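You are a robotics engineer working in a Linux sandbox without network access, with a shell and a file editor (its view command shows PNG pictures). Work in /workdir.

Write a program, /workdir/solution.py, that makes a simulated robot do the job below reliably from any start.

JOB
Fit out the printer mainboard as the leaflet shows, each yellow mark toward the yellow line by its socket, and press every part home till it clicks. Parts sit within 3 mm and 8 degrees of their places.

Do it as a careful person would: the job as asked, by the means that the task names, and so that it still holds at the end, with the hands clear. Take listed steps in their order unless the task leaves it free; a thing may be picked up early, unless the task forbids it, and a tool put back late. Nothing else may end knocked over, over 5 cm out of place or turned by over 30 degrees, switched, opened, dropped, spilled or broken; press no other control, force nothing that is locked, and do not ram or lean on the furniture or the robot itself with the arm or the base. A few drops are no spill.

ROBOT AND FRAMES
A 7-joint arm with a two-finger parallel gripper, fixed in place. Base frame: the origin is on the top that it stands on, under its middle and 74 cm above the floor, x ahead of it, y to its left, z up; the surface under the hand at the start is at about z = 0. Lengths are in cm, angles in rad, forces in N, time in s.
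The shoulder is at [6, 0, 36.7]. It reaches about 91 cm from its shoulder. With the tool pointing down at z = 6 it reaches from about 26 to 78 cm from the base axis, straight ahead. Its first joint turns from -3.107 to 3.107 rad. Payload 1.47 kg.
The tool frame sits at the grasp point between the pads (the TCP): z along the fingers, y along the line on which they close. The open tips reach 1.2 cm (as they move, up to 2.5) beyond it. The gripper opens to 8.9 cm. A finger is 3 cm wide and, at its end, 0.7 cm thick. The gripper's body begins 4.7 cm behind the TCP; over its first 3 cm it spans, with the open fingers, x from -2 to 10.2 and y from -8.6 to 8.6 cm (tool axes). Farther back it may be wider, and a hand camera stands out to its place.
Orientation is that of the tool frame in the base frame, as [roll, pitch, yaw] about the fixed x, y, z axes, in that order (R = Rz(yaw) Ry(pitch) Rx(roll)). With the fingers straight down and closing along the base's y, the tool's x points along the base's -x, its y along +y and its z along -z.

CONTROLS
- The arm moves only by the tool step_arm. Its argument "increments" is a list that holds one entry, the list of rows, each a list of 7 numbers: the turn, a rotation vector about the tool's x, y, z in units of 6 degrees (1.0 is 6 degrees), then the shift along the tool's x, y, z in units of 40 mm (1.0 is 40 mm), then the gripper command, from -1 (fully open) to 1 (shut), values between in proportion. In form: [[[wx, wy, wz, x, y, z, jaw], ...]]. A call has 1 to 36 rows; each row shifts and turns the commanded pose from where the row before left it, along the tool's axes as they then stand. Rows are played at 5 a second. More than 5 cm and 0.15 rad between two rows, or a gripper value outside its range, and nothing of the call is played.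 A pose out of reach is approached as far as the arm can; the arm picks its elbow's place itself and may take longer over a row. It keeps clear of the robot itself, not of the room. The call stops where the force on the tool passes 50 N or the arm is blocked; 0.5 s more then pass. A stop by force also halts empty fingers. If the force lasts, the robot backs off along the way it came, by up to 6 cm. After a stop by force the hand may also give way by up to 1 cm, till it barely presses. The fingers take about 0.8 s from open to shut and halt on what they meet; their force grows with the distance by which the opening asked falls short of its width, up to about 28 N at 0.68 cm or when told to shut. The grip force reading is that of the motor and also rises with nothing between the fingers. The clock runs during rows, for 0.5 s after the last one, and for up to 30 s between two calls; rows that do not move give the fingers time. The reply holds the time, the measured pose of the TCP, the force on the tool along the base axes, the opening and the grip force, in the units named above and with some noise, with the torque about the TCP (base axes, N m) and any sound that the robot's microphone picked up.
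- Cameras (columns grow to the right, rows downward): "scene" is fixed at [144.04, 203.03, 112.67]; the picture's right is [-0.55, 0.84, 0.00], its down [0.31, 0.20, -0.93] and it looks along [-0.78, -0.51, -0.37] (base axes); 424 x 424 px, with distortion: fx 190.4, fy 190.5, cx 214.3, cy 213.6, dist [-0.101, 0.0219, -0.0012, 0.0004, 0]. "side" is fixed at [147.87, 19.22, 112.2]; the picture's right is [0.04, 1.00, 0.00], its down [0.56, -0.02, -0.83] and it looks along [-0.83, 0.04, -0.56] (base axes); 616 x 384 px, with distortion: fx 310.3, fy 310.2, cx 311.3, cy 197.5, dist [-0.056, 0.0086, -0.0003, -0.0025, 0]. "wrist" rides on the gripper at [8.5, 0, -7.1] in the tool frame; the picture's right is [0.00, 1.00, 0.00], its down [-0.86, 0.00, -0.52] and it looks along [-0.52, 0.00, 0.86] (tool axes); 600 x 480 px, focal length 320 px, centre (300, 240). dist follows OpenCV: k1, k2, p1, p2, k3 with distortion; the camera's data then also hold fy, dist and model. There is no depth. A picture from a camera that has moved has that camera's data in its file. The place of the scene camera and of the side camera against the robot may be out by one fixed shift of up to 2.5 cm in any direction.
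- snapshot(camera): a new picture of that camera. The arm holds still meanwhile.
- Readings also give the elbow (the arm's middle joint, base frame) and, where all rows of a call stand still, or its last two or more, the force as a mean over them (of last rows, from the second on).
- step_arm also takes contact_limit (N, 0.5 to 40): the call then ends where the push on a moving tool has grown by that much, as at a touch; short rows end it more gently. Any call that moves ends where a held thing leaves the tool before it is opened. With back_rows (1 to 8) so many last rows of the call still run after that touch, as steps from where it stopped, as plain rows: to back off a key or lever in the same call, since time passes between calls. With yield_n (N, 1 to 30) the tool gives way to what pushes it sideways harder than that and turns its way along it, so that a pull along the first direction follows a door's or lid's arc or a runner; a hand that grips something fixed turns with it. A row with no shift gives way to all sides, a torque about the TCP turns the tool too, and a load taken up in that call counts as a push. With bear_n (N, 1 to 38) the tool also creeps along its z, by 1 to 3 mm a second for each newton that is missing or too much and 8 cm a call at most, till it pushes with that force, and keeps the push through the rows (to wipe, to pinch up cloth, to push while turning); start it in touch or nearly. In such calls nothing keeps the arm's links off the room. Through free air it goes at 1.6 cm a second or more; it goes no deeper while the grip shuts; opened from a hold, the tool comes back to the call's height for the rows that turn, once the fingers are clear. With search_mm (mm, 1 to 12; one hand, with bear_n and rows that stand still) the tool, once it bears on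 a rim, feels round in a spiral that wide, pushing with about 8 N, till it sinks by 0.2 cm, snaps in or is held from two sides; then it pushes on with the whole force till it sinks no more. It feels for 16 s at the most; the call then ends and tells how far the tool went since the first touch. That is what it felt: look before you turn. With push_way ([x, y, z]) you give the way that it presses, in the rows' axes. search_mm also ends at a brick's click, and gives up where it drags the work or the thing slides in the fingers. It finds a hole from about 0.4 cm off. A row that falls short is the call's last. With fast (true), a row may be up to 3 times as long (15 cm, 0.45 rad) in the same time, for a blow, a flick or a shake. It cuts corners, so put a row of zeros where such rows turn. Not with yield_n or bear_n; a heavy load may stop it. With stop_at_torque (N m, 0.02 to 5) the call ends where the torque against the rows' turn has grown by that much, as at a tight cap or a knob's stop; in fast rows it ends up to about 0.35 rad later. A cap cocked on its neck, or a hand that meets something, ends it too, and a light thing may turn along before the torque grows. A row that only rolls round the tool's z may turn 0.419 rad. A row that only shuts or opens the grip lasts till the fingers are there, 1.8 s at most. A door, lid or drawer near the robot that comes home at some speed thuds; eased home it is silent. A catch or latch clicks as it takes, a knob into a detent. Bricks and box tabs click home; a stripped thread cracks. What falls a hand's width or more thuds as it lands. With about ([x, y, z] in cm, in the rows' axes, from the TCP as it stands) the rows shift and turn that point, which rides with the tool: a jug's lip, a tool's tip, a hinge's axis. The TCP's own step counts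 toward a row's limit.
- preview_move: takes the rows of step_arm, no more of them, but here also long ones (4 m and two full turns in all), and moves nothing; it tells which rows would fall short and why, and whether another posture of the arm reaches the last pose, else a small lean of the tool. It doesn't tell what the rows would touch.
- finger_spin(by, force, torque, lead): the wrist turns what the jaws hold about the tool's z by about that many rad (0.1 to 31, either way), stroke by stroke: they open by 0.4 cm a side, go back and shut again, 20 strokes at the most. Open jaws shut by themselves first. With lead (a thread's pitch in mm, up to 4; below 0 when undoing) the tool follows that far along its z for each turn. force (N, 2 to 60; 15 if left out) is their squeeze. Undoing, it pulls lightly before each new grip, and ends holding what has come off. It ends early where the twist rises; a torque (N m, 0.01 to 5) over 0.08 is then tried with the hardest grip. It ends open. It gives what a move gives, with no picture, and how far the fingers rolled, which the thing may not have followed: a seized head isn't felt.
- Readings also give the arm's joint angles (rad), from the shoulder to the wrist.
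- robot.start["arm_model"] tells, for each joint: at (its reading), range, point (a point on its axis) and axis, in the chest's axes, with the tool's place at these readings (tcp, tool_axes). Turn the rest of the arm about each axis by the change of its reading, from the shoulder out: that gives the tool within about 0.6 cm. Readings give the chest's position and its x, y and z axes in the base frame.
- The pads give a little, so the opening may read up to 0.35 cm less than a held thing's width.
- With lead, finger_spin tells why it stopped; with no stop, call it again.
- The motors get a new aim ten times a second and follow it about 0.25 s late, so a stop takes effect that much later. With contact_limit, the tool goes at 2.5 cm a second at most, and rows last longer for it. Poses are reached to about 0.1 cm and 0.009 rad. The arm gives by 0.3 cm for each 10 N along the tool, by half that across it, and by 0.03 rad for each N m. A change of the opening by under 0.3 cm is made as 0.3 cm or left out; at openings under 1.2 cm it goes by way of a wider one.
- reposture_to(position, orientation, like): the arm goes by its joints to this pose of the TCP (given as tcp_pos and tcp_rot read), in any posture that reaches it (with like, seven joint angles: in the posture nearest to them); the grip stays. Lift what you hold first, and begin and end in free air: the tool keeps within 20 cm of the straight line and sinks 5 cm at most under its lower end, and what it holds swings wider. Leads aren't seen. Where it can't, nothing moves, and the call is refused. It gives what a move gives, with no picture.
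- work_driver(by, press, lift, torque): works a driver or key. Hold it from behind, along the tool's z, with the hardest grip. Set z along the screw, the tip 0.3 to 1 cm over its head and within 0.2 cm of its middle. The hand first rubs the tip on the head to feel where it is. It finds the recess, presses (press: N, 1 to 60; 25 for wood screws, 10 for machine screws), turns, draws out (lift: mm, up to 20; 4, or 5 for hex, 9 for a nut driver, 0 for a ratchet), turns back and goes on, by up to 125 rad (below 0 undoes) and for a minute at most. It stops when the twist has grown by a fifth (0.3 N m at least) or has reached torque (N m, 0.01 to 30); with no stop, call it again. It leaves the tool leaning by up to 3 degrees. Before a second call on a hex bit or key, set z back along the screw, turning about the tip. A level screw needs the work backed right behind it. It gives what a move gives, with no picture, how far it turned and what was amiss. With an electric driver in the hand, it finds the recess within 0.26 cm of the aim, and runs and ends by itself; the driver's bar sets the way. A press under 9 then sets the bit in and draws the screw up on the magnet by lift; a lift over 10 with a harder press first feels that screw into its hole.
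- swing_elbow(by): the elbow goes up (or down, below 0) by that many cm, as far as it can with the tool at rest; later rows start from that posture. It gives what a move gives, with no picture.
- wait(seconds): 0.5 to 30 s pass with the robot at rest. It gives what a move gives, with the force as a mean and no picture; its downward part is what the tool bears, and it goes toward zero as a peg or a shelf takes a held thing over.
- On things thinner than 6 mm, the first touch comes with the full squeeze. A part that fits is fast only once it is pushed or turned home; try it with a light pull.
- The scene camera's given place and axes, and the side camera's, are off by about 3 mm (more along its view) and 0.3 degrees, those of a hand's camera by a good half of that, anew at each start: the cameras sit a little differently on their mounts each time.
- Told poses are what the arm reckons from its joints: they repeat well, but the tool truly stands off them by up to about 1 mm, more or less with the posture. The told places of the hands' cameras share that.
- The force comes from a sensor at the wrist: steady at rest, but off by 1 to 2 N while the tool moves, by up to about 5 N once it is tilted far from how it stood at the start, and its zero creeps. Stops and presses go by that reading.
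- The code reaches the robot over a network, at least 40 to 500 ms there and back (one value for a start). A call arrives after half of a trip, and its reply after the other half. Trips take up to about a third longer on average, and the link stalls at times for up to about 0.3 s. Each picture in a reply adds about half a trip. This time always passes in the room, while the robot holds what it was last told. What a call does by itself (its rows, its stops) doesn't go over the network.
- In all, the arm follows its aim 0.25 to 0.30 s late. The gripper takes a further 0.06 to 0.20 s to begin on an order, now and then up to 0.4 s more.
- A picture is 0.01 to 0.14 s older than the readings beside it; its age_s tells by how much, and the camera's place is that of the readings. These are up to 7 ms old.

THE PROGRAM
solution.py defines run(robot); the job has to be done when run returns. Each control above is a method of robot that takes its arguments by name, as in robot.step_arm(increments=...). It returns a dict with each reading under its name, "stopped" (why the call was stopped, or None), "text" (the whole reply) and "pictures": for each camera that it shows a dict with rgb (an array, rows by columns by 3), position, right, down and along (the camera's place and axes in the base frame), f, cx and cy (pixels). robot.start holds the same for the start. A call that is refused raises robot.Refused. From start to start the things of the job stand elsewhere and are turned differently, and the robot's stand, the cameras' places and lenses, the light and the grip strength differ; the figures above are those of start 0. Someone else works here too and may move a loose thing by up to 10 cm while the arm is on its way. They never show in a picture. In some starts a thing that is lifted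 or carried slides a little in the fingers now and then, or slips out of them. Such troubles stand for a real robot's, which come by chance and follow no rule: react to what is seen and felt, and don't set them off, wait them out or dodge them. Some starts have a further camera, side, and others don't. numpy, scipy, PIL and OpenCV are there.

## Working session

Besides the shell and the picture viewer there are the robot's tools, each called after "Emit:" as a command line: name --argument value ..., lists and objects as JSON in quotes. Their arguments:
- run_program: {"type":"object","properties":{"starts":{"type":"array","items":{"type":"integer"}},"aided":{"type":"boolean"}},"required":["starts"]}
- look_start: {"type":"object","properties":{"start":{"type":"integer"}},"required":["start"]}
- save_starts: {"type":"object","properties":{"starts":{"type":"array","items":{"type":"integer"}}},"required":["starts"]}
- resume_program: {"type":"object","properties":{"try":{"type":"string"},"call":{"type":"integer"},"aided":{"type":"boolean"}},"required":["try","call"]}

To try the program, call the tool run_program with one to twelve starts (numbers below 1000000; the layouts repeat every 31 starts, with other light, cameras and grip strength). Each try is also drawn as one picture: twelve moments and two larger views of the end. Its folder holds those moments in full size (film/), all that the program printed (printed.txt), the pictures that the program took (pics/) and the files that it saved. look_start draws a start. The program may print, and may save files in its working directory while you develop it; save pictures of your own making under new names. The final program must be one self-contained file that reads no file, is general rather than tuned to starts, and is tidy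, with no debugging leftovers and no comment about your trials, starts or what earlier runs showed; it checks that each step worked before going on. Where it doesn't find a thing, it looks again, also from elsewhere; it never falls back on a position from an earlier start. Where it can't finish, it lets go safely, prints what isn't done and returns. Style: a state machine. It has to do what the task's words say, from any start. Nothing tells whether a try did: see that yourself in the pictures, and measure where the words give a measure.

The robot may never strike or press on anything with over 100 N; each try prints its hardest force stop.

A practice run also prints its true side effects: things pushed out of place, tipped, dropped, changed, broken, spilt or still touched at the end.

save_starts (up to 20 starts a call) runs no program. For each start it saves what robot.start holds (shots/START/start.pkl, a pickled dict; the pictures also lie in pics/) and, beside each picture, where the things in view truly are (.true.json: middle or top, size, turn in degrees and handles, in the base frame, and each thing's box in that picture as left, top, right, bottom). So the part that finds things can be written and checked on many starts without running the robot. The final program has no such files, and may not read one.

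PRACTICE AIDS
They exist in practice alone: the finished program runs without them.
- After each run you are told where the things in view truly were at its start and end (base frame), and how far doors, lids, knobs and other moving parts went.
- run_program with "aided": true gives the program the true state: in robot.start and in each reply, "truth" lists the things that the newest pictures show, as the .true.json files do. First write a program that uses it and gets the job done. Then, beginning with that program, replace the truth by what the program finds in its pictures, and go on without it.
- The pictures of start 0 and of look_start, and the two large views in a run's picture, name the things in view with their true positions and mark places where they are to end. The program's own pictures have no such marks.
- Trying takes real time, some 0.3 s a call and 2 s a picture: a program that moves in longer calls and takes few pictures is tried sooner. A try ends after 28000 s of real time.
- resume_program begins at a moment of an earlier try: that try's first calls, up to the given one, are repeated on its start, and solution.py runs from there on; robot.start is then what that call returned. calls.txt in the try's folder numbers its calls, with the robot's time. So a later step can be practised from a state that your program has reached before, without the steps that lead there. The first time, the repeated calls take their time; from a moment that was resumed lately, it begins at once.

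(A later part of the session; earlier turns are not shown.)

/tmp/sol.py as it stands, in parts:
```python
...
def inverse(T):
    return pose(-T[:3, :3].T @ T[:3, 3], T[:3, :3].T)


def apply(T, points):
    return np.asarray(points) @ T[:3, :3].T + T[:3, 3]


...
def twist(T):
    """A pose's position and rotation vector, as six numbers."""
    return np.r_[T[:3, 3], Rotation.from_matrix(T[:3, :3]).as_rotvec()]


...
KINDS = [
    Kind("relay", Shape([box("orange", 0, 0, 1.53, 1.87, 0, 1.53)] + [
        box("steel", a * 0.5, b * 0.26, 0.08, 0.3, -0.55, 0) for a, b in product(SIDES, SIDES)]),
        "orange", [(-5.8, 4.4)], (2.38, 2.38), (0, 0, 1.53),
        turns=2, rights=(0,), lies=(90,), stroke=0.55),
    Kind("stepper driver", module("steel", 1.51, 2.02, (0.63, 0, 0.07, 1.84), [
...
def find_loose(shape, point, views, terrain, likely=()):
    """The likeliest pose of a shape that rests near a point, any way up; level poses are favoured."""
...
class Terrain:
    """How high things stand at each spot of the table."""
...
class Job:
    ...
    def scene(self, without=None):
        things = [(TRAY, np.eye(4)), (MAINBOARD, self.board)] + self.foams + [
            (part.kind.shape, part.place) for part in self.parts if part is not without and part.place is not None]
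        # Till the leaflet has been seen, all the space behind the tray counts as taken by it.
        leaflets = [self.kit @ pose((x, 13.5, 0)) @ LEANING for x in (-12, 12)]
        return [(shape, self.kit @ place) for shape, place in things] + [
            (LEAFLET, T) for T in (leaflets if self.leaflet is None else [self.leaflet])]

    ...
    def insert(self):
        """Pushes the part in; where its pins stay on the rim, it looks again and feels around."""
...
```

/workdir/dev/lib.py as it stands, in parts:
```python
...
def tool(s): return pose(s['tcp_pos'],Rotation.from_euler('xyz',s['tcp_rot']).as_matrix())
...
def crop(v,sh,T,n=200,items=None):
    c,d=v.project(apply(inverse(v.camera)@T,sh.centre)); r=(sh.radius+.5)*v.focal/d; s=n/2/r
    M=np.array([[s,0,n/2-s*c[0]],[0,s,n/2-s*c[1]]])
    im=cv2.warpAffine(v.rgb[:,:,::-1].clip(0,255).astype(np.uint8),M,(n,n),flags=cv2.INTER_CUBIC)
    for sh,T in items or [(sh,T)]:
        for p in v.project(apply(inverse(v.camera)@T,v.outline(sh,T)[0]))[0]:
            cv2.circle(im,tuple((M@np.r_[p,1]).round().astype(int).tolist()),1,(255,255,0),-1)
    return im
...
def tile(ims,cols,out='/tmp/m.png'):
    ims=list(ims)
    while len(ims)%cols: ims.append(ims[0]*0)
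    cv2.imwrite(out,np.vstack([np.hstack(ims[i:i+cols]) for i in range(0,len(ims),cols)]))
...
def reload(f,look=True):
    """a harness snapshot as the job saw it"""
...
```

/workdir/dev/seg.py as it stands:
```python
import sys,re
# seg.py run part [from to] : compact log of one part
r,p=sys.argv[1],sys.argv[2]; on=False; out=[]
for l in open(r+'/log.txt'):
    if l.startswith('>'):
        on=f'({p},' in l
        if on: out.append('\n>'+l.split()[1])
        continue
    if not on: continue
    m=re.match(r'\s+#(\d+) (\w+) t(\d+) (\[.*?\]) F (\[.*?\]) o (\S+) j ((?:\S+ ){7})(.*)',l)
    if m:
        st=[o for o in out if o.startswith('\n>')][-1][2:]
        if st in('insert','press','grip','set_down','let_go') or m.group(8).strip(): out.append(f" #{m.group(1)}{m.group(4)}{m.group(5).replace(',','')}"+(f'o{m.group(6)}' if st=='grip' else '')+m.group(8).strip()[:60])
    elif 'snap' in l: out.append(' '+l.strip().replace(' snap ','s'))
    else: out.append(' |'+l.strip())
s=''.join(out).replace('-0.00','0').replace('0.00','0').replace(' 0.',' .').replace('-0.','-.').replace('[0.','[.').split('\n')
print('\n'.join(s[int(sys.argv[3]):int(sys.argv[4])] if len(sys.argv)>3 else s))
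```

Emit:
run_program --starts '[152,132,137,126,129,149,151,153,124,125,127,131]' --aided false

```text
start 152: the program ran to its end; ended at 628 s after 443 calls; force stops 0; side effects: none; picture: runs/021_start152/film.png
truly, at the start (base frame, cm): plug-in relay middle [57.8, -32.5, 3.0], turned -180.0 degrees; red fuse middle [57.8, -18.5, 2.8], turned -180.0 degrees; blue fuse middle [57.8, -25.5, 2.8], turned -90.0 degrees; purple processor module middle [52.0, -29.4, 2.7], turned -90.0 degrees; green terminal plug middle [63.6, -32.5, 3.0], turned -180.0 degrees; green terminal plug middle [63.6, -25.5, 3.0], turned -90.0 degrees; green terminal plug middle [63.6, -18.4, 3.0], turned -180.0 degrees; screen module middle [17.0, -18.5, 2.6], turned -180.0 degrees; printer mainboard middle [36.0, -24.0, 2.8], turned -180.0 degrees; mainboard kit board middle [36.0, -25.5, 1.3], turned -180.0 degrees; mainboard leaflet middle [46.4, -49.8, 13.3], turned -177.0 degrees
truly, at the end (base frame, cm): stepper driver middle [35.6, -28.6, 3.9], turned 180.0 degrees; stepper driver middle [38.4, -28.6, 3.9], turned 180.0 degrees; stepper driver middle [27.2, -28.5, 3.9], turned 180.0 degrees; stepper driver middle [32.8, -28.6, 3.9], turned 180.0 degrees; stepper driver middle [30.0, -28.5, 3.9], turned 180.0 degrees; plug-in relay middle [41.8, -28.4, 3.9], turned -180.0 degrees; red fuse middle [41.8, -24.0, 3.7], turned 180.0 degrees; blue fuse middle [41.8, -19.6, 3.7], turned 180.0 degrees; purple processor module middle [35.9, -24.0, 3.7], turned 180.0 degrees; teal radio module middle [28.6, -23.9, 3.6], turned 180.0 degrees; green terminal plug middle [45.4, -24.0, 3.9], turned 179.0 degrees; green terminal plug middle [45.4,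 -19.6, 4.0], turned 180.0 degrees; green terminal plug middle [45.4, -28.4, 4.0], turned -180.0 degrees; screen module middle [35.2, -19.4, 3.6], turned 180.0 degrees; menu wheel middle [28.2, -19.5, 4.0], turned 59.0 degrees; printer mainboard middle [36.0, -24.0, 2.8], turned 180.0 degrees
truly, parts that move: brown mailer left lid wing turns from 90 (shut) to 0 (open) degrees: 0 at the start, 0 to 0 on the way, 0 at the end; brown mailer front wall turns from 90 (shut) to 0 (open) degrees: 0 at the start, 0 to 0 on the way, 0 at the end; brown mailer left back ear turns from 90 (shut) to 0 (open) degrees: 0 at the start, 0 to 0 on the way, 0 at the end; brown mailer left outer wall turns from 90 (shut) to 0 (open) degrees: -0 at the start, -0 to -0 on the way, -0 at the end; brown mailer left wall top turns from 90 (shut) to 0 (open) degrees: 0 at the start, 0 to 0 on the way, 0 at the end; brown mailer left inner wall turns from 90 (shut) to 0 (open) degrees: 0 at the start, 0 to 0 on the way, 0 at the end
All parts are pressed home.

start 132: the program ran to its end; ended at 731 s after 533 calls; force stops 0; side effects: none; picture: runs/021_start132/film.png
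truly, at the start (base frame, cm): plug-in relay middle [62.8, -32.5, 3.0], turned -180.0 degrees; red fuse middle [62.8, -18.5, 2.8], turned -180.0 degrees; blue fuse middle [62.8, -25.5, 2.8], turned -90.0 degrees; purple processor module middle [57.0, -29.4, 2.7], turned -90.0 degrees; green terminal plug middle [68.6, -32.5, 3.0], turned -180.0 degrees; green terminal plug middle [68.6, -25.5, 3.0], turned -90.0 degrees; green terminal plug middle [68.6, -18.4, 3.0], turned -180.0 degrees; screen module middle [22.0, -18.5, 2.6], turned -180.0 degrees; printer mainboard middle [41.0, -24.0, 2.8], turned -180.0 degrees; mainboard kit board middle [41.0, -25.5, 1.3], turned -180.0 degrees; mainboard leaflet middle [46.6, -49.5, 13.3], turned -179.0 degrees
truly, at the end (base frame, cm): stepper driver middle [40.6, -28.6, 3.9], turned 180.0 degrees; stepper driver middle [43.4, -28.6, 3.9], turned -180.0 degrees; stepper driver middle [35.0, -28.7, 3.9], turned -180.0 degrees; stepper driver middle [32.2, -28.7, 3.9], turned -180.0 degrees; stepper driver middle [37.8, -28.7, 3.9], turned -180.0 degrees; plug-in relay middle [46.8, -28.5, 3.9], turned -180.0 degrees; red fuse middle [46.8, -24.1, 3.7], turned 180.0 degrees; blue fuse middle [46.8, -19.6, 3.7], turned -180.0 degrees; purple processor module middle [40.8, -24.0, 3.7], turned 180.0 degrees; teal radio module middle [33.6, -24.1, 3.6], turned -180.0 degrees; green terminal plug middle [50.4, -24.1, 3.9], turned 180.0 degrees; green terminal plug middle [50.4, -19.7, 4.0], turned -180.0 degrees; green terminal plug middle [50.4, -28.5, 3.9], turned -180.0 degrees; screen module middle [40.2, -19.4, 3.6], turned 180.0 degrees; menu wheel middle [33.2, -19.7, 4.0], turned -142.0 degrees; printer mainboard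 middle [41.0, -24.0, 2.8], turned -180.0 degrees
All parts are pressed home.

start 137: the program ran to its end; ended at 821 s after 547 calls; force stops 0; side effects: none; picture: runs/021_start137/film.png
truly, at the start (base frame, cm): stepper driver middle [25.0, -27.5, 2.9], turned -180.0 degrees; plug-in relay middle [62.8, -27.5, 3.0], turned -180.0 degrees; red fuse middle [62.8, -13.5, 2.8], turned -180.0 degrees; blue fuse middle [62.8, -20.5, 2.8], turned -90.0 degrees; purple processor module middle [57.0, -24.4, 2.7], turned -90.0 degrees; teal radio module middle [25.0, -20.5, 2.6], turned -180.0 degrees; green terminal plug middle [68.6, -27.5, 3.0], turned -180.0 degrees; green terminal plug middle [68.6, -20.5, 3.0], turned -90.0 degrees; green terminal plug middle [68.6, -13.4, 3.0], turned -180.0 degrees; screen module middle [22.0, -13.5, 2.6], turned -180.0 degrees; printer mainboard middle [41.0, -19.0, 2.8], turned -180.0 degrees; mainboard kit board middle [41.0, -20.5, 1.3], turned -180.0 degrees; mainboard leaflet middle [45.9, -45.1, 13.3], turned 177.0 degrees
truly, at the end (base frame, cm): stepper driver middle [40.6, -23.6, 3.9], turned 180.0 degrees; stepper driver middle [37.8, -23.6, 3.9], turned 180.0 degrees; stepper driver middle [35.0, -23.6, 3.9], turned 180.0 degrees; stepper driver middle [43.4, -23.6, 3.9], turned 180.0 degrees; stepper driver middle [32.2, -23.6, 3.9], turned -180.0 degrees; plug-in relay middle [46.8, -23.5, 3.9], turned -180.0 degrees; red fuse middle [46.8, -19.1, 3.7], turned -180.0 degrees; blue fuse middle [46.8, -14.7, 3.8], turned 179.0 degrees; purple processor module middle [40.8, -19.0, 3.7], turned 180.0 degrees; teal radio module middle [33.6, -19.0, 3.6], turned 180.0 degrees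; green terminal plug middle [50.4, -23.5, 4.0], turned 180.0 degrees; green terminal plug middle [50.4, -14.7, 3.9], turned 180.0 degrees; green terminal plug middle [50.4, -19.0, 3.9], turned -180.0 degrees; screen module middle [40.2, -14.4, 3.6], turned 180.0 degrees; menu wheel middle [33.2, -14.6, 4.0], turned -42.0 degrees; printer mainboard middle [41.0, -19.0, 2.8], turned 180.0 degrees
All parts are pressed home.

start 126: the program ran to its end; ended at 890 s after 587 calls; force stops 0; side effects: none; picture: runs/021_start126/film.png
truly, at the start (base frame, cm): plug-in relay middle [67.8, -37.5, 3.0], turned -180.0 degrees; red fuse middle [67.8, -23.5, 2.8], turned -180.0 degrees; blue fuse middle [67.8, -30.5, 2.8], turned -90.0 degrees; purple processor module middle [62.0, -34.4, 2.7], turned -90.0 degrees; green terminal plug middle [73.6, -30.5, 3.0], turned -90.0 degrees; green terminal plug middle [73.6, -23.4, 3.0], turned -180.0 degrees; screen module middle [27.0, -23.5, 2.6], turned -180.0 degrees; printer mainboard middle [46.0, -29.0, 2.8], turned -180.0 degrees; mainboard kit board middle [46.0, -30.5, 1.3], turned -180.0 degrees
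truly, at the end (base frame, cm): stepper driver middle [40.1, -33.6, 3.9], turned 180.0 degrees; stepper driver middle [45.7, -33.6, 3.9], turned -180.0 degrees; stepper driver middle [37.3, -33.6, 3.9], turned -180.0 degrees; stepper driver middle [48.5, -33.6, 3.9], turned 180.0 degrees; stepper driver middle [42.9, -33.6, 3.9], turned -180.0 degrees; plug-in relay middle [51.9, -33.4, 3.9], turned -180.0 degrees; red fuse middle [51.9, -29.0, 3.7], turned -180.0 degrees; blue fuse middle [51.9, -24.6, 3.7], turned -180.0 degrees; purple processor module middle [45.9, -29.0, 3.7], turned 180.0 degrees; teal radio module middle [38.7, -29.0, 3.6], turned 180.0 degrees; green terminal plug middle [55.5, -29.0, 3.9], turned -180.0 degrees; green terminal plug middle [55.5, -24.7, 3.9], turned 180.0 degrees; green terminal plug middle [55.5, -33.4, 3.9], turned -180.0 degrees; screen module middle [45.3, -24.4, 3.6], turned 180.0 degrees; menu wheel middle [38.3, -24.6, 4.0], turned -180.0 degrees; printer mainboard middle [46.1, -29.0, 2.8], turned 180.0 degrees
truly, parts that move: brown mailer front wall turns from 90 (shut) to 0 (open) degrees: 0 at the start, 0 to 0 on the way, 0 at the end; brown mailer left outer wall turns from 90 (shut) to 0 (open) degrees: -0 at the start, -0 to -0 on the way, -0 at the end; brown mailer left inner wall turns from 90 (shut) to 0 (open) degrees: 0 at the start, 0 to 0 on the way, 0 at the end
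All parts are pressed home.

start 129: the program ran to its end; ended at 1286 s after 840 calls; force stops 0; side effects: none; picture: runs/021_start129/film.png
truly, at the start (base frame, cm): stepper driver middle [22.5, 60.0, 2.9], turned 90.0 degrees; stepper driver middle [22.5, 65.8, 2.9], turned 90.0 degrees; stepper driver middle [22.5, 71.6, 2.9], turned -180.0 degrees; stepper driver middle [29.5, 65.8, 2.9], turned 0.0 degrees; stepper driver middle [29.5, 71.6, 2.9], turned 90.0 degrees; plug-in relay middle [22.5, 22.2, 3.0], turned 90.0 degrees; red fuse middle [36.5, 22.2, 2.8], turned 90.0 degrees; blue fuse middle [29.5, 22.2, 2.8], turned -180.0 degrees; purple processor module middle [25.5, 28.0, 2.7], turned 180.0 degrees; teal radio module middle [29.5, 60.0, 2.6], turned 90.0 degrees; green terminal plug middle [22.5, 16.4, 3.0], turned 90.0 degrees; green terminal plug middle [29.5, 16.4, 3.0], turned -180.0 degrees; green terminal plug middle [36.5, 16.4, 3.0], turned 90.0 degrees; screen module middle [36.5, 63.0, 2.6], turned 90.0 degrees; menu wheel middle [45.1, 58.7, 0.8], turned 167.0 degrees; mainboard leaflet middle [6.0, 55.2, 13.3], turned 91.0 degrees
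truly, at the end (base frame, cm): stepper driver middle [26.4, 41.7, 3.9], turned 89.0 degrees; stepper driver middle [26.4, 44.5, 3.9], turned 89.0 degrees; stepper driver middle [26.4, 47.3, 3.9], turned 90.0 degrees; stepper driver middle [26.4, 50.1, 3.9], turned 90.0 degrees; stepper driver middle [26.4, 52.9, 3.9], turned 90.0 degrees; plug-in relay middle [26.6, 38.3, 3.9], turned 90.0 degrees; red fuse middle [31.0, 38.2, 3.7], turned 90.0 degrees; blue fuse middle [35.4, 38.2, 3.7], turned 90.0 degrees; purple processor module middle [31.0, 44.2, 3.7], turned 90.0 degrees; teal radio module middle [31.0, 51.4, 3.6], turned 90.0 degrees; green terminal plug middle [26.6, 34.7, 3.9], turned 90.0 degrees; green terminal plug middle [31.0, 34.6, 3.9], turned 90.0 degrees; green terminal plug middle [35.4, 34.6, 3.9], turned 90.0 degrees; screen module middle [35.6, 44.8, 3.6], turned 90.0 degrees; menu wheel middle [35.4, 51.8, 4.0], turned 116.0 degrees; printer mainboard middle [31.0, 44.1, 2.8], turned 90.0 degrees
All parts are pressed home.

start 149: the program ran to its end; ended at 629 s after 458 calls; force stops 0; side effects: none; picture: runs/021_start149/film.png
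truly, at the start (base frame, cm): plug-in relay middle [31.6, -0.2, 3.0], turned 45.0 degrees; red fuse middle [41.5, -10.1, 2.8], turned 45.0 degrees; blue fuse middle [36.6, -5.1, 2.8], turned 135.0 degrees; purple processor module middle [37.9, 1.7, 2.7], turned 135.0 degrees; green terminal plug middle [32.5, -9.3, 3.0], turned 135.0 degrees; green terminal plug middle [37.4, -14.2, 3.0], turned 45.0 degrees; screen module middle [70.3, 18.8, 2.6], turned 45.0 degrees; menu wheel middle [73.5, 13.6, 0.8], turned -45.0 degrees; printer mainboard middle [53.0, 9.2, 2.8], turned 45.0 degrees
truly, at the end (base frame, cm): stepper driver middle [50.1, 12.7, 3.9], turned 45.0 degrees; stepper driver middle [48.1, 10.7, 3.9], turned 45.0 degrees; stepper driver middle [52.0, 14.7, 3.9], turned 45.0 degrees; stepper driver middle [54.0, 16.7, 3.9], turned 45.0 degrees; stepper driver middle [56.0, 18.6, 3.9], turned 45.0 degrees; plug-in relay middle [45.8, 8.2, 3.9], turned 45.0 degrees; red fuse middle [48.9, 5.0, 3.7], turned 45.0 degrees; blue fuse middle [52.0, 1.9, 3.7], turned 45.0 degrees; purple processor module middle [53.1, 9.2, 3.7], turned 45.0 degrees; teal radio module middle [58.3, 14.4, 3.6], turned 45.0 degrees; green terminal plug middle [43.3, 5.6, 3.9], turned 45.0 degrees; green terminal plug middle [46.4, 2.5, 3.9], turned 45.0 degrees; green terminal plug middle [49.5, -0.6, 3.9], turned 45.0 degrees; screen module middle [56.9, 6.5, 3.6], turned 45.0 degrees; menu wheel middle [61.7, 11.6, 4.0], turned 45.0 degrees; printer mainboard middle [53.0, 9.2, 2.8], turned 45.0 degrees
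truly, parts that move: brown mailer front wall turns from 90 (shut) to 0 (open) degrees: 0 at the start, 0 to 0 on the way, 0 at the end
All parts are pressed home.

start 151: the program ran to its end; ended at 635 s after 455 calls; force stops 0; side effects: none; picture: runs/021_start151/film.png
truly, at the start (base frame, cm): stepper driver middle [60.0, -22.5, 2.9], turned 0.0 degrees; stepper driver middle [65.8, -22.5, 2.9], turned 0.0 degrees; stepper driver middle [71.6, -22.5, 2.9], turned 90.0 degrees; stepper driver middle [65.8, -29.5, 2.9], turned -90.0 degrees; stepper driver middle [71.6, -29.5, 2.9], turned 0.0 degrees; plug-in relay middle [22.2, -22.5, 3.0], turned 0.0 degrees; red fuse middle [22.2, -36.5, 2.8], turned 0.0 degrees; blue fuse middle [22.2, -29.5, 2.8], turned 90.0 degrees; purple processor module middle [28.0, -25.6, 2.7], turned 90.0 degrees; teal radio module middle [60.0, -29.5, 2.6], turned 0.0 degrees; green terminal plug middle [16.4, -22.5, 3.0], turned 0.0 degrees; green terminal plug middle [16.4, -29.5, 3.0], turned 90.0 degrees; green terminal plug middle [16.4, -36.5, 3.0], turned 0.0 degrees; screen module middle [63.0, -36.5, 2.6], turned 0.0 degrees; menu wheel middle [68.5, -34.0, 2.2], turned 14.0 degrees; printer mainboard middle [44.0, -31.0, 2.8], turned 0.0 degrees
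truly, at the end (base frame, cm): stepper driver middle [44.4, -26.4, 3.9], turned 0.0 degrees; stepper driver middle [41.6, -26.4, 3.9], turned 0.0 degrees; stepper driver middle [47.2, -26.4, 3.9], turned 0.0 degrees; stepper driver middle [50.0, -26.4, 3.9], turned 0.0 degrees; stepper driver middle [52.8, -26.4, 3.9], turned 0.0 degrees; plug-in relay middle [38.2, -26.6, 3.9], turned 0.0 degrees; red fuse middle [38.2, -31.0, 3.8], turned 0.0 degrees; blue fuse middle [38.2, -35.4, 3.7], turned 0.0 degrees; purple processor module middle [44.2, -31.0, 3.7], turned 0.0 degrees; teal radio module middle [51.4, -31.0, 3.6], turned 0.0 degrees; green terminal plug middle [34.6, -26.6, 3.9], turned 0.0 degrees; green terminal plug middle [34.6, -31.0, 3.9], turned 0.0 degrees; green terminal plug middle [34.6, -35.4, 3.9], turned 0.0 degrees; screen module middle [44.9, -35.6, 3.6], turned 0.0 degrees; menu wheel middle [51.8, -35.4, 4.0], turned 43.0 degrees; printer mainboard middle [44.0, -31.0, 2.8], turned 0.0 degrees
All parts are pressed home.

start 153: the program ran to its end; ended at 846 s after 556 calls; force stops 0; side effects: none; picture: runs/021_start153/film.png
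truly, at the start (base frame, cm): stepper driver middle [58.3, 26.5, 2.9], turned 45.0 degrees; stepper driver middle [62.4, 30.6, 2.9], turned 45.0 degrees; stepper driver middle [66.5, 34.7, 2.9], turned 135.0 degrees; stepper driver middle [67.4, 25.7, 2.9], turned -45.0 degrees; plug-in relay middle [31.6, -0.2, 3.0], turned 45.0 degrees; red fuse middle [41.5, -10.1, 2.8], turned 45.0 degrees; blue fuse middle [36.6, -5.2, 2.8], turned 135.0 degrees; purple processor module middle [37.9, 1.7, 2.7], turned 135.0 degrees; teal radio module middle [63.3, 21.6, 2.6], turned 45.0 degrees; green terminal plug middle [32.5, -9.3, 3.0], turned 135.0 degrees; green terminal plug middle [37.4, -14.2, 3.0], turned 45.0 degrees; screen module middle [70.4, 18.7, 2.6], turned 45.0 degrees; menu wheel middle [73.2, 26.0, 2.2], turned -70.0 degrees; mainboard leaflet middle [33.5, 26.3, 13.3], turned 40.0 degrees; printer mainboard middle [53.0, 9.2, 2.8], turned 45.0 degrees; mainboard kit board middle [52.0, 10.3, 1.3], turned 45.0 degrees
truly, at the end (base frame, cm): stepper driver middle [50.1, 12.8, 3.9], turned 45.0 degrees; stepper driver middle [48.2, 10.8, 3.9], turned 45.0 degrees; stepper driver middle [52.1, 14.7, 3.9], turned 45.0 degrees; stepper driver middle [54.1, 16.7, 3.9], turned 44.0 degrees; stepper driver middle [56.1, 18.7, 3.9], turned 45.0 degrees; plug-in relay middle [45.9, 8.2, 3.9], turned 45.0 degrees; red fuse middle [49.0, 5.1, 3.7], turned 45.0 degrees; blue fuse middle [52.1, 2.0, 3.7], turned 45.0 degrees; purple processor module middle [53.2, 9.3, 3.7], turned 45.0 degrees; teal radio module middle [58.3, 14.5, 3.6], turned 45.0 degrees; green terminal plug middle [43.3, 5.7, 3.9], turned 45.0 degrees; green terminal plug middle [46.5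, 2.6, 3.9], turned 45.0 degrees; green terminal plug middle [49.6, -0.5, 3.9], turned 45.0 degrees; screen module middle [56.9, 6.5, 3.6], turned 45.0 degrees; menu wheel middle [61.7, 11.6, 4.0], turned -99.0 degrees; printer mainboard middle [53.1, 9.2, 2.8], turned 45.0 degrees
truly, parts that move: brown mailer front wall turns from 90 (shut) to 0 (open) degrees: 0 at the start, 0 to 0 on the way, 0 at the end
All parts are pressed home.

start 124: the program ran to its end; ended at 668 s after 452 calls; force stops 1, the hardest at 51 N; side effects: none; picture: runs/021_start124/film.png
truly, at the start (base frame, cm): plug-in relay middle [67.8, -32.5, 3.0], turned -180.0 degrees; red fuse middle [67.8, -18.5, 2.8], turned -180.0 degrees; blue fuse middle [67.8, -25.5, 2.8], turned -90.0 degrees; purple processor module middle [62.0, -29.4, 2.7], turned -90.0 degrees; green terminal plug middle [73.6, -32.5, 3.0], turned -180.0 degrees; green terminal plug middle [73.6, -25.5, 3.0], turned -90.0 degrees; green terminal plug middle [73.6, -18.4, 3.0], turned -180.0 degrees; screen module middle [27.0, -18.5, 2.6], turned -180.0 degrees; printer mainboard middle [46.0, -24.0, 2.8], turned -180.0 degrees; mainboard kit board middle [46.0, -25.5, 1.3], turned -180.0 degrees
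truly, at the end (base frame, cm): stepper driver middle [37.3, -28.6, 3.9], turned 180.0 degrees; stepper driver middle [42.9, -28.6, 3.9], turned 180.0 degrees; stepper driver middle [40.1, -28.6, 3.9], turned -180.0 degrees; stepper driver middle [45.7, -28.6, 3.9], turned -180.0 degrees; stepper driver middle [48.5, -28.6, 3.9], turned 180.0 degrees; plug-in relay middle [51.9, -28.5, 3.9], turned 180.0 degrees; red fuse middle [51.9, -24.1, 3.7], turned 180.0 degrees; blue fuse middle [51.9, -19.6, 3.8], turned -180.0 degrees; purple processor module middle [45.9, -24.0, 3.7], turned 180.0 degrees; teal radio module middle [38.7, -24.0, 3.6], turned -180.0 degrees; green terminal plug middle [55.5, -24.1, 3.9], turned 180.0 degrees; green terminal plug middle [55.5, -19.7, 3.9], turned -180.0 degrees; green terminal plug middle [55.5, -28.5, 3.9], turned 180.0 degrees; screen module middle [45.3, -19.4, 3.6], turned -180.0 degrees; menu wheel middle [38.3, -19.6, 4.0], turned -98.0 degrees; printer mainboard middle [46.1, -24.0, 2.8], turned 180.0 degrees
truly, parts that move: brown mailer right front ear turns from 90 (shut) to 0 (open) degrees: -0 at the start, -0 to -0 on the way, -0 at the end; brown mailer front wall turns from 90 (shut) to 0 (open) degrees: 0 at the start, 0 to 0 on the way, 0 at the end; brown mailer left front ear turns from 90 (shut) to 0 (open) degrees: -0 at the start, -0 to -0 on the way, -0 at the end; brown mailer left inner wall turns from 90 (shut) to 0 (open) degrees: 0 at the start, 0 to 0 on the way, 0 at the end
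All parts are pressed home.

start 125: the program ran to its end; ended at 677 s after 461 calls; force stops 0; side effects: none; picture: runs/021_start125/film.png
truly, at the start (base frame, cm): stepper driver middle [30.0, -37.5, 2.9], turned 180.0 degrees; stepper driver middle [24.2, -37.5, 2.9], turned 180.0 degrees; stepper driver middle [18.4, -37.5, 2.9], turned -90.0 degrees; stepper driver middle [24.2, -30.5, 2.9], turned 90.0 degrees; stepper driver middle [18.4, -30.5, 2.9], turned 180.0 degrees; plug-in relay middle [67.8, -37.5, 3.0], turned 180.0 degrees; red fuse middle [67.8, -23.5, 2.8], turned 180.0 degrees; blue fuse middle [67.8, -30.5, 2.8], turned -90.0 degrees; purple processor module middle [62.0, -34.5, 2.7], turned -90.0 degrees; teal radio module middle [30.0, -30.5, 2.6], turned -180.0 degrees; green terminal plug middle [73.6, -37.5, 3.0], turned 180.0 degrees; green terminal plug middle [73.6, -30.5, 3.0], turned -90.0 degrees; green terminal plug middle [73.6, -23.5, 3.0], turned 180.0 degrees; screen module middle [27.0, -23.5, 2.6], turned 180.0 degrees; menu wheel middle [12.3, -28.5, 0.8], turned 58.0 degrees
truly, at the end (base frame, cm): stepper driver middle [40.0, -33.7, 3.9], turned 179.0 degrees; stepper driver middle [42.8, -33.7, 3.9], turned 180.0 degrees; stepper driver middle [37.2, -33.7, 3.9], turned 179.0 degrees; stepper driver middle [45.6, -33.7, 3.9], turned 180.0 degrees; stepper driver middle [48.4, -33.7, 3.9], turned 180.0 degrees; plug-in relay middle [51.8, -33.5, 3.9], turned 180.0 degrees; red fuse middle [51.8, -29.1, 3.7], turned 180.0 degrees; blue fuse middle [51.8, -24.7, 3.7], turned 180.0 degrees; purple processor module middle [45.8, -29.1, 3.7], turned 180.0 degrees; teal radio module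 middle [38.6, -29.1, 3.6], turned 180.0 degrees; green terminal plug middle [55.4, -29.1, 3.9], turned 180.0 degrees; green terminal plug middle [55.4, -24.7, 4.0], turned 180.0 degrees; green terminal plug middle [55.4, -33.5, 3.9], turned -180.0 degrees; screen module middle [45.2, -24.5, 3.6], turned 180.0 degrees; menu wheel middle [38.2, -24.7, 4.0], turned -36.0 degrees; printer mainboard middle [46.0, -29.1, 2.8], turned 180.0 degrees
truly, parts that move: brown mailer back wall turns from 90 (shut) to 0 (open) degrees: -0 at the start, -0 to -0 on the way, -0 at the end; brown mailer lid turns from 90 (shut) to 0 (open) degrees: -0 at the start, -0 to -0 on the way, -0 at the end; brown mailer front wall turns from 90 (shut) to 0 (open) degrees: 0 at the start, 0 to 0 on the way, 0 at the end
All parts are pressed home.

start 127: the program ran to its end; ended at 600 s after 444 calls; force stops 0; side effects: none; picture: runs/021_start127/film.png
truly, at the start (base frame, cm): stepper driver middle [25.0, -37.5, 2.9], turned -180.0 degrees; stepper driver middle [19.2, -37.5, 2.9], turned -180.0 degrees; stepper driver middle [13.4, -37.5, 2.9], turned -90.0 degrees; stepper driver middle [19.2, -30.5, 2.9], turned 90.0 degrees; stepper driver middle [13.4, -30.5, 2.9], turned -180.0 degrees; plug-in relay middle [62.8, -37.5, 3.0], turned -180.0 degrees; red fuse middle [62.8, -23.5, 2.8], turned -180.0 degrees; blue fuse middle [62.8, -30.5, 2.8], turned -90.0 degrees; purple processor module middle [57.0, -34.4, 2.7], turned -90.0 degrees; teal radio module middle [25.0, -30.5, 2.6], turned -180.0 degrees; green terminal plug middle [68.6, -37.5, 3.0], turned -180.0 degrees; green terminal plug middle [68.6, -30.5, 3.0], turned -90.0 degrees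; green terminal plug middle [68.6, -23.4, 3.0], turned -180.0 degrees; screen module middle [22.0, -23.5, 2.6], turned -180.0 degrees; menu wheel middle [16.7, -15.9, 0.8], turned 170.0 degrees; mainboard leaflet middle [33.7, -53.4, 13.3], turned 179.0 degrees
truly, at the end (base frame, cm): stepper driver middle [43.4, -33.6, 3.9], turned 180.0 degrees; stepper driver middle [40.6, -33.6, 3.9], turned -180.0 degrees; stepper driver middle [37.8, -33.6, 3.9], turned 180.0 degrees; stepper driver middle [32.2, -33.6, 3.9], turned -180.0 degrees; stepper driver middle [35.0, -33.6, 3.9], turned -180.0 degrees; plug-in relay middle [46.8, -33.4, 3.9], turned -180.0 degrees; red fuse middle [46.8, -29.0, 3.7], turned -180.0 degrees; blue fuse middle [46.9, -24.7, 3.7], turned 180.0 degrees; purple processor module middle [40.9, -29.0, 3.7], turned -180.0 degrees; teal radio module middle [33.6, -29.0, 3.6], turned -180.0 degrees; green terminal plug middle [50.5, -24.6, 3.9], turned 180.0 degrees; green terminal plug middle [50.4, -29.0, 3.9], turned -180.0 degrees; green terminal plug middle [50.4, -33.4, 3.9], turned -180.0 degrees; screen module middle [40.3, -24.4, 3.6], turned 180.0 degrees; menu wheel middle [33.3, -24.6, 4.0], turned 50.0 degrees; printer mainboard middle [41.0, -29.0, 2.8], turned 180.0 degrees
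truly, parts that move: brown mailer left lid wing turns from 90 (shut) to 0 (open) degrees: 0 at the start, 0 to 0 on the way, 0 at the end; brown mailer left back ear turns from 90 (shut) to 0 (open) degrees: 0 at the start, 0 to 0 on the way, 0 at the end; brown mailer left outer wall turns from 90 (shut) to 0 (open) degrees: -0 at the start, -0 to -0 on the way, -0 at the end; brown mailer left inner wall turns from 90 (shut) to 0 (open) degrees: 0 at the start, 0 to 0 on the way, 0 at the end
All parts are pressed home.

start 131: the program ran to its end; ended at 728 s after 481 calls; force stops 1, the hardest at 55 N; side effects: none; picture: runs/021_start131/film.png
truly, at the start (base frame, cm): plug-in relay middle [67.8, -32.5, 3.0], turned -180.0 degrees; red fuse middle [67.8, -18.5, 2.8], turned -180.0 degrees; blue fuse middle [67.8, -25.5, 2.8], turned -90.0 degrees; purple processor module middle [62.0, -29.4, 2.7], turned -90.0 degrees; green terminal plug middle [73.6, -32.5, 3.0], turned -180.0 degrees; green terminal plug middle [73.6, -25.5, 3.0], turned -90.0 degrees; green terminal plug middle [73.6, -18.4, 3.0], turned -180.0 degrees; screen module middle [27.0, -18.5, 2.6], turned -180.0 degrees; printer mainboard middle [46.0, -24.0, 2.8], turned -180.0 degrees; mainboard kit board middle [46.0, -25.5, 1.3], turned -180.0 degrees; mainboard leaflet middle [40.4, -50.1, 13.3], turned 179.0 degrees
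truly, at the end (base frame, cm): stepper driver middle [40.0, -28.6, 3.9], turned 179.0 degrees; stepper driver middle [45.6, -28.6, 3.9], turned 180.0 degrees; stepper driver middle [37.2, -28.6, 3.9], turned 180.0 degrees; stepper driver middle [42.8, -28.6, 3.9], turned 180.0 degrees; stepper driver middle [48.4, -28.6, 3.9], turned 180.0 degrees; plug-in relay middle [51.8, -28.4, 3.9], turned 180.0 degrees; red fuse middle [51.8, -24.0, 3.7], turned 180.0 degrees; blue fuse middle [51.8, -19.6, 3.7], turned 180.0 degrees; purple processor module middle [45.8, -24.0, 3.7], turned 180.0 degrees; teal radio module middle [38.6, -24.0, 3.6], turned 180.0 degrees; green terminal plug middle [55.4, -24.1, 3.9], turned 180.0 degrees; green terminal plug middle [55.4, -19.6, 3.9], turned 180.0 degrees; green terminal plug middle [55.4, -28.5, 4.0], turned -180.0 degrees; screen module middle [45.2, -19.4, 3.6], turned 180.0 degrees; menu wheel middle [38.2, -19.6, 4.0], turned -83.0 degrees; printer mainboard middle [46.0, -24.0, 2.8], turned 180.0 degrees
truly, parts that move: brown mailer front wall turns from 90 (shut) to 0 (open) degrees: 0 at the start, 0 to 0 on the way, 0 at the end
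All parts are pressed home.
```

```bash
cd /workdir && cp -r src /tmp/src_021; python3 dev/sum.py runs/021_* | cut -c1-420; for s in 124 131; do grep -B7 -A4 "passed its limit" runs/021_start$s/log.txt | sed 's/ j \(\S\+ \)\{7\}/ /' | cut -c1-150; done
```

```text
124 t668 F27 All parts are pressed  4: h0.17 * |6: FORCE51 * |10: L *
125 t677 F24 All parts are pressed  2: h-.13 * |10: L * |13: h-.25 *
126 t890 F26 All parts are pressed  8: Slipped L>flat L>foam .13 L * |10: L * |13: Slipped L *
127 t600 F23 All parts are pressed  10: L *
129 t1286 F38 All parts are pressed  4: h-.21 * |10: L>flat L>flat L -.49 press * |11: Slipped L RIM0.40 RIM0.40 RIM0.38 RIM0.37 RIM0.39 RIM0.37 RIM0.37 RIM0.38 Blocked('the part does after_block RIM0.35 .33 RIM0.35 RIM0.37 .32 RIM0.35 .31 RIM0.35 Blocked('the part does after_block .32 L *
131 t728 F28 All parts are pressed  6: FORCE55 * |10: L -.45 press *
132 t731 F24 All parts are pressed  pre:  missing ['menu wheel'] |2: h-.16 * |3: h0.13 * |10: L>flat L>flat L -.49 press *
137 t821 F26 All parts are pressed  5: Blocked('no clear way' after_block L * |10: L * |13: Slipped L>flat L>foam .01 L *
149 t629 F27 All parts are pressed  10: L *
151 t635 F26 All parts are pressed  8: h-.59 * |10: L *
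152 t628 F29 All parts are pressed  10: L *
153 t846 F27 All parts are pressed  1: h-.40 * |7: Slipped L>flat L>flat L h-.18 * |10: L *
   #212 step t317 [7.17 0.08 6.87] F [-0.9, 0.1, 7.5] o 1.05  
   #213 step t320 [7.16 0.09 6.85] F [-1.2, 1.1, 11.4] o 1.05  
   #214 step t322 [7.17 0.10 6.81] F [-1.4, 1.1, 15.1] o 1.05  
   #215 step t325 [7.19 0.09 6.69] F [-2.2, -0.1, 17.3] o 1.05  
   #216 step t326 [7.20 0.08 6.69] F [-1.3, 0.4, 18.9] o 1.05  
   #217 step t326 [7.19 0.08 6.67] F [-2.6, 1.5, 23.4] o 1.05  
   #218 step t327 [7.19 0.07 6.63] F [-2.6, 0.9, 26.8] o 1.05  
   #219 step t328 [7.27 0.02 6.31] F [-1.0, 0.5, 1.0] o 1.05 stopped in row 3: the force on the tool passed its limit at 51 N (the readings are from a
  push -0.10 click True F [-1.00 0.50 1.00] off [-0.07 -0.04 0.10]
> let_go (6, 'radio module') cpu54
   #220 step t329 [7.27 0.03 6.31] F [-1.5, 1.1, 0.8] o 1.05  
   #221 step t331 [7.22 0.09 6.35] F [-0.4, -0.3, 0.0] o 2.04  
   #215 step t332 [7.19 0.01 6.96] F [-1.2, -0.1, 8.0] o 1.05  
   #216 step t334 [7.21 0.01 6.92] F [-1.1, 0.1, 11.9] o 1.05  
   #217 step t337 [7.23 -0.01 6.86] F [-0.6, -1.3, 12.5] o 1.05  
   #218 step t338 [7.24 -0.01 6.86] F [-1.0, 0.6, 17.4] o 1.05  
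   #219 step t339 [7.24 -0.01 6.85] F [-1.7, 0.6, 21.3] o 1.05  
   #220 step t340 [7.24 0.01 6.71] F [-0.6, -0.4, 21.2] o 1.05  
   #221 step t341 [7.23 0.02 6.69] F [-1.9, 0.7, 25.0] o 1.05  
   #222 step t343 [7.32 -0.04 6.33] F [-0.5, 0.1, 1.1] o 1.05 stopped in row 8: the force on the tool passed its limit at 55 N (the readings are from 
  push -0.22 click True F [-0.50 0.10 1.10] off [-0.11 -0.02 0.22]
> let_go (6, 'radio module') cpu52
   #223 step t344 [7.31 -0.04 6.33] F [-1.3, 0.6, 0.8] o 1.05  
   #224 step t345 [7.30 -0.03 6.33] F [0.2, -0.5, 0.4] o 2.05  
```

```bash
cd /workdir && python3 dev/seg.py runs/021_start129 11 | cut -c1-700; echo; python3 dev/seg.py runs/021_start137 5 | cut -c1-300 | head -9
```

```text
>approach |plan socket [.80 -4.59 3.39] close [ 0 -1  0] tip [0 .34 .46] lean 0 0 w 2.23 [1.00 1.00] fall 0 cost .72 #448s47 |kit d [.01 .04 -.10] b [-.05 .03 0 -.01] |sight e0.97 c0.87 g11.8 d [.02 .08 0 0 0 0] at [18.98 -5.50 2.44 0 0 0]
>grip #449[19.05 -5.19 7.91][.0 .4 .1]o3.18 #450[18.97 -5.14 5.73][.0 .3 .0]o3.18 #451[18.94 -5.16 5.49][.0 .1 -.1]o3.18 #452[18.94 -5.19 5.52][1.0 .1 .5]o2.18
>lift
>carry #455[6.02 -4.54 9.76][-.1 .1 .1]stopped in row 6: the held thing left the tool; the commande |!! Slipped()
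>after_slip
>locate #460s48 |kit d [-.09 .03 -.05] b [.02 .04 0 .07] |loose n1 e0.74 c0.85 g11.3 [12.64 -5.15 2.38] z [.23 -.07 .97] x [.93 .31 -.20] #464s49 |kit d [-.02 -.02 .10] b [.02 -.07 .01 -.05] #469s50 |kit d [.02 .01 -.10] b [.01 .05 -.01 .10] #474s51 |kit d [.03 -.01 .04] b [-.02 -.03 .03 -.14] |loose n3 e0.74 c0.64 g18.1 [12.65 -5.20 2.01] z [0 0 1.00] x [.95 .31 0]
>judge
>approach |plan socket [.83 -4.62 3.42] close [ 0 -1  0] tip [.80 .34 .46] lean -0 0 w 2.23 [1.00 1.00] fall 0 cost .85 #479s52 |kit d [.07 .02 .05] b [-.02 .03 -.03 0] |sight e0.65 c0.91 g11.6 d [-.07 -.03 0 0 0 .01] at [12.59 -5.25 1.86 0 0 .32]
>grip #480[13.21 -4.68 7.40][-.3 .1 -.3]o3.18 #481[13.26 -4.69 5.09][.1 .4 -.2]o3.18 #482[13.28 -4.73 4.93][1.2 .5 1.4]o3.18 #483[13.27 -4.81 4.94][2.2 1.0 2.0]o2.41
>lift
>carry
>align #488s53 |kit d [0 0 0] b [.07 .01 .02 .22] |sight e0.25 c0.48 g3.4 d [0 0 -.02 0 0 0] at [.75 -4.62 7.06 0 0 0] |held .43 e0.3
>insert #489[1.60 -4.27 7.78][-.2 .5 -.6] #490[1.65 -4.25 7.26][-.3 .3 -.3] #491[1.66 -4.29 7.04][-.1 .4 -.3] #492[1.63 -4.30 6.91][-.8 -.6 2.2] #493[1.55 -4.25 6.90][-2.5 -2.5 7.1] #494[1.54 -4.25 6.90][-1.9 -1.3 9.5] #495[1.54 -4.25 6.90][-1.9 -2.3 12.4] #496[1.54 -4.24 6.89][-2.0 -2.1 15.4] #497[1.53 -4.24 6.89][-2.5 -2.3 18.3] |push RIM0.40 click False F [-2.50 -2.30 18.30] off [-.08 -.02 -.40] #498[1.52 -4.23 6.89][-.7 .1 .6] #499[1.48 -4.31 8.94][-.1 .5 -.3] #500[1.52 -4.31 8.93][-.1 .6 -.5] #501s54 |kit d [0 0 0] b [.03 -.09 0 -.19] |sight e0.25 c0.51 g3.2 d [0 0 .04 0 0 0] at [.76 -4.68 6.30 -.01 -.01 0] |held .44 e0.2 #502[1.65 -4.36 7.86][-.2 .5 -.3] #503[1.62 -4.38 7.29][-.4 .4 -.
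>after_block
>carry
>align #588s55 |kit d [0 0 0] b [.02 -.03 0 .07] |sight e0.19 c0.44 g3.1 d [0 0 0 0 0 0] at [.82 -4.67 6.91 0 0 0] |held .25 e0.2
>insert #589[1.77 -4.40 7.85][-.1 .7 -.5] #590[1.71 -4.34 7.30][-.1 .5 -.5] #591[1.60 -4.38 6.98][-.1 .5 -.3] #592[1.60 -4.39 6.87][-.7 -.3 1.6] #593[1.61 -4.39 6.86][-2.1 -2.3 6.7] #594[1.53 -4.30 6.84][-1.7 -1.1 8.5] #595[1.55 -4.32 6.84][-2.6 -1.8 12.1] #596[1.54 -4.32 6.84][-2.3 -1.5 14.8] #597[1.54 -4.32 6.84][-3.1 -2.3 18.2] |push RIM0.35 click False F [-3.10 -2.30 18.20] off [-.11 -.06 -.35] #598[1.52 -4.30 6.84][-.6 .1 .8] #599[1.49 -4.31 8.82][-.5 .6 -.3] #600[1.50 -4.32 8.83][-.2 .5 -.4] #601s56 |kit d [0 0 0] b [-.03 -.01 0 -.03] |sight e0.26 c0.45 g2.7 d [0 0 .01 0 0 0] at [.74 -4.67 6.27 -.01 -.01 0] |held .51 e0.3 #602[1.60 -4.35 7.83][-.1 .6 -.5] #603[1.63 -4.40 7.27][-.1 .6 -
>after_block
>carry
>align #707s57 |kit d [0 -.05 .03] b [-.11 .04 -.02 -.09] |sight e0.30 c0.48 g3.8 d [0 0 .04 0 0 0] at [12.59 -5.21 7.17 -.01 0 .32] |held .54 e0.3
>insert #708[13.21 -4.67 6.24][-.2 .8 .1] #709[13.18 -4.70 5.68][-.4 .7 .0] #710[13.19 -4.66 5.40][-.4 .8 -.1] #711[13.21 -4.70 5.27][-.6 1.4 1.0] #712[13.23 -4.70 5.26][-1.3 .1 3.6] |push .32 click False F [-1.30 .10 3.60] off [0 .02 -.32]
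>let_go #713[13.22 -4.70 5.27][-.4 1.3 .7] #714[13.21 -4.70 5.25][-.2 .9 .0] #715[13.27 -4.68 12.95][-.4 .3 .3]
>locate #718s58 |kit d [-.01 -.02 -.04] b [.12 -.03 -.01 .26] |loose n1 e0.82 c0.81 g10.9 [12.43 -4.98 2.40] z [.10 .38 .92] x [.93 .30 -.22] #722s59 |kit d [-.02 -.02 -.03] b [-.04 -.03 .03 -.11] #727s60 |kit d [.03 .03 0] b [.01 .03 -.02 .08] #732s61 |kit d [-.09 .05 .04] b [0 .01 -.01 -.09] |loose n3 e0.67 c0.69 g26.1 [12.48 -4.90 2.20] z [.13 .13 .98] x [.94 .29 -.16]
>judge
>approach |plan socket [.93 -4.69 3.38] close [0 1 0] tip [.80 .34 .46] lean 9 -0 w 2.23 [1.00 1.00] fall 0 cost 1.19
>grip #736[13.44 -3.79 7.39][.1 .8 .2]o3.26 #737[13.50 -3.94 5.23][-.4 .7 .0]o3.26 #738[13.49 -3.93 4.88][-.2 .7 -.2]o3.26 #739[13.49 -3.93 4.88][-.3 1.2 .2]o2.18
>lift
>carry
>align #744s62 |kit d [0 0 0] b [.01 -.02 .01 -.03] |sight e0.33 c0.74 g5.6 d [0 0 .12 0 0 0] at [.87 -4.68 6.03 0 0 -.01] |held -.53 e0.3
>insert #745[1.79 -4.34 7.72][-.2 .9 -.3] #746[1.80 -4.36 7.21][-.4 .8 -.2] #747[1.84 -4.44 7.05][.0 .3 3.2] #748[1.65 -4.34 6.95][-1.4 -1.6 5.5] #749[1.66 -4.34 6.92][-1.2 -1.6 8.8] #750[1.70 -4.35 6.81][.3 2.0 7.1] #751[1.76 -4.38 6.77][-1.0 -1.7 12.4] #752[1.75 -4.38 6.77][-.9 -.2 14.6] #753[1.74 -4.37 6.77][-.2 .0 15.6] #754[1.75 -4.37 6.74][-1.2 -2.0 19.8] #755[1.73 -4.36 6.70][-1.2 -1.5 22.2] #756[1.71 -4.34 6.34][1.2 2.4 17.7]{'heard': 'snap'} |push -.08 click True F [1.20 2.40 17.70] off [.04 .04 .08]
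>let_go #757[1.70 -4.32 6.34][2.1 1.9 -.3] #758[1.71 -4.29 6.29][-.1 .8 .1] #759[1.63 -4.35 12.98][-.2 .8 .0]
>check
>next_part


>approach |plan socket [8.75 4.60 3.38] close [1 0 0] tip [0 .10 .44] lean 0 0 w .93 [1.00 1.00] fall 0 cost .85 |!! Blocked('no clear way')
>after_block
>locate #167s22 |kit d [.03 -.04 .09] b [.03 -.02 0 -.06] |loose n1 e0.94 c0.80 g2.1 [27.60 1.47 3.04] z [0 0 1.00] x [1.00 .05 0] |loose n1 e0.31 c0.51 g0.3 [5.12 4.11 3.67] z [-.24 .97 .06] x [-.63 -.20 .75] #170s23 |kit d [-.09 .02 -.09] b [-.19 .02 .02 .11] #173s24 |kit d [.04 .03 .13] b [0 0 0 
>judge
>approach |plan socket [8.65 4.62 3.40] close [0 1 0] tip [-.21 .28 .82] lean -8 -8 w 1.25 [1.00 1.00] fall 0 cost 1.08 #180s26 |kit d [-.01 .01 .03] b [0 0 0 0] |sight e0.64 c0.67 g1.7 d [-.02 .01 0 0 0 0] at [27.62 1.54 2.55 0 0 -.01]
>grip #181[27.12 1.83 8.33][-.1 -.1 -.2]o2.24 #182[27.08 1.84 6.16][-.2 -.3 .1]o2.24 #183[27.07 1.82 5.87][-.2 -.4 .4]o2.24 #184[27.07 1.83 5.87][-.3 -.4 .4]o1.29
>lift
>carry
```

```bash
cd /workdir && cat > /tmp/v.py <<'E'
import sys; sys.path.insert(0,'/workdir/dev')
from lib import *
import sol
ims=[]
for ns,c in (((49,50,51,53),(12.64,-5.15,2.38)),((59,60,61,62),(12.43,-4.98,2.4))):
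    vs=[reload(glob.glob(f'runs/021_start129/s0{n}_*')[0]) for n in ns]; h=vs.pop()
    sh=KINDS[7].shape; K=vs[-1].kit
    o=sol.sight
    def sg(*a,**k):
        r=o(*a,**k)
        if r.merit>9: print('   ',np.round([r.edges,r.colours,r.gain,r.merit],2),twist(inverse(K)@r.place).round(2))
        return r
    sol.sight=sg
    s=find_loose(sh,apply(K,c),vs,Terrain(vs[0].scene[:-1])); sol.sight=o; print('->',s.merit,twist(inverse(K)@s.place).round(2))
    for v in vs: ims.append(crop(v,sh,s.place,400))
    ims.append(crop(h,sh,h.tool@h.d['held'],400))
tile(ims,4)
E
OMP_NUM_THREADS=1 python3 /tmp/v.py
```

```text
    [ 0.61  0.69 26.43 16.26] [12.67 -5.26  1.94 -0.14  0.11  0.33]
    [ 0.68  0.67 25.7  17.52] [12.67 -5.24  2.01 -0.09  0.13  0.32]
    [ 0.68  0.67 25.66 17.57] [12.67 -5.24  2.01 -0.09  0.13  0.32]
    [ 0.69  0.68 25.8  17.74] [12.67 -5.23  2.   -0.09  0.13  0.32]
    [ 0.61  0.68 26.09 15.8 ] [12.67 -5.26  1.96 -0.15  0.1   0.32]
    [ 0.73  0.64 22.61 16.54] [12.68 -5.2   1.86  0.   -0.    0.31]
    [ 0.72  0.64 22.54 16.26] [12.68 -5.2   1.87  0.   -0.    0.31]
    [ 0.72  0.64 22.65 16.33] [12.68 -5.2   1.86  0.   -0.    0.31]
    [ 0.72  0.64 22.66 16.41] [12.68 -5.2   1.86  0.   -0.    0.31]
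    [ 0.72  0.64 22.62 16.39] [12.68 -5.2   1.86  0.   -0.    0.31]
-> 13.229648045131139 [12.68 -5.2   1.86  0.   -0.    0.31]
    [ 0.67  0.68 24.49 16.43] [12.38 -4.87  2.03 -0.14  0.13  0.31]
    [ 0.68  0.69 26.1  17.86] [12.37 -4.86  2.05 -0.12  0.14  0.3 ]
    [ 0.68  0.69 26.26 17.88] [12.38 -4.86  2.04 -0.12  0.14  0.3 ]
    [ 0.67  0.69 26.19 17.48] [12.37 -4.85  2.06 -0.11  0.14  0.3 ]
    [ 0.68  0.68 24.5  16.61] [12.38 -4.87  2.03 -0.14  0.13  0.31]
    [ 0.66  0.66 22.74 15.  ] [12.39 -4.8   1.85  0.   -0.    0.29]
    [ 0.66  0.66 22.8  14.96] [12.39 -4.8   1.85  0.   -0.    0.29]
    [ 0.66  0.66 22.76 14.96] [12.39 -4.8   1.85  0.   -0.    0.29]
    [ 0.66  0.66 22.77 15.02] [12.39 -4.8   1.85  0.   -0.    0.29]
    [ 0.66  0.66 22.75 15.01] [12.39 -4.8   1.85  0.   -0.    0.29]
-> 14.307215179222219 [12.38 -4.86  2.04 -0.12  0.14  0.3 ]
```

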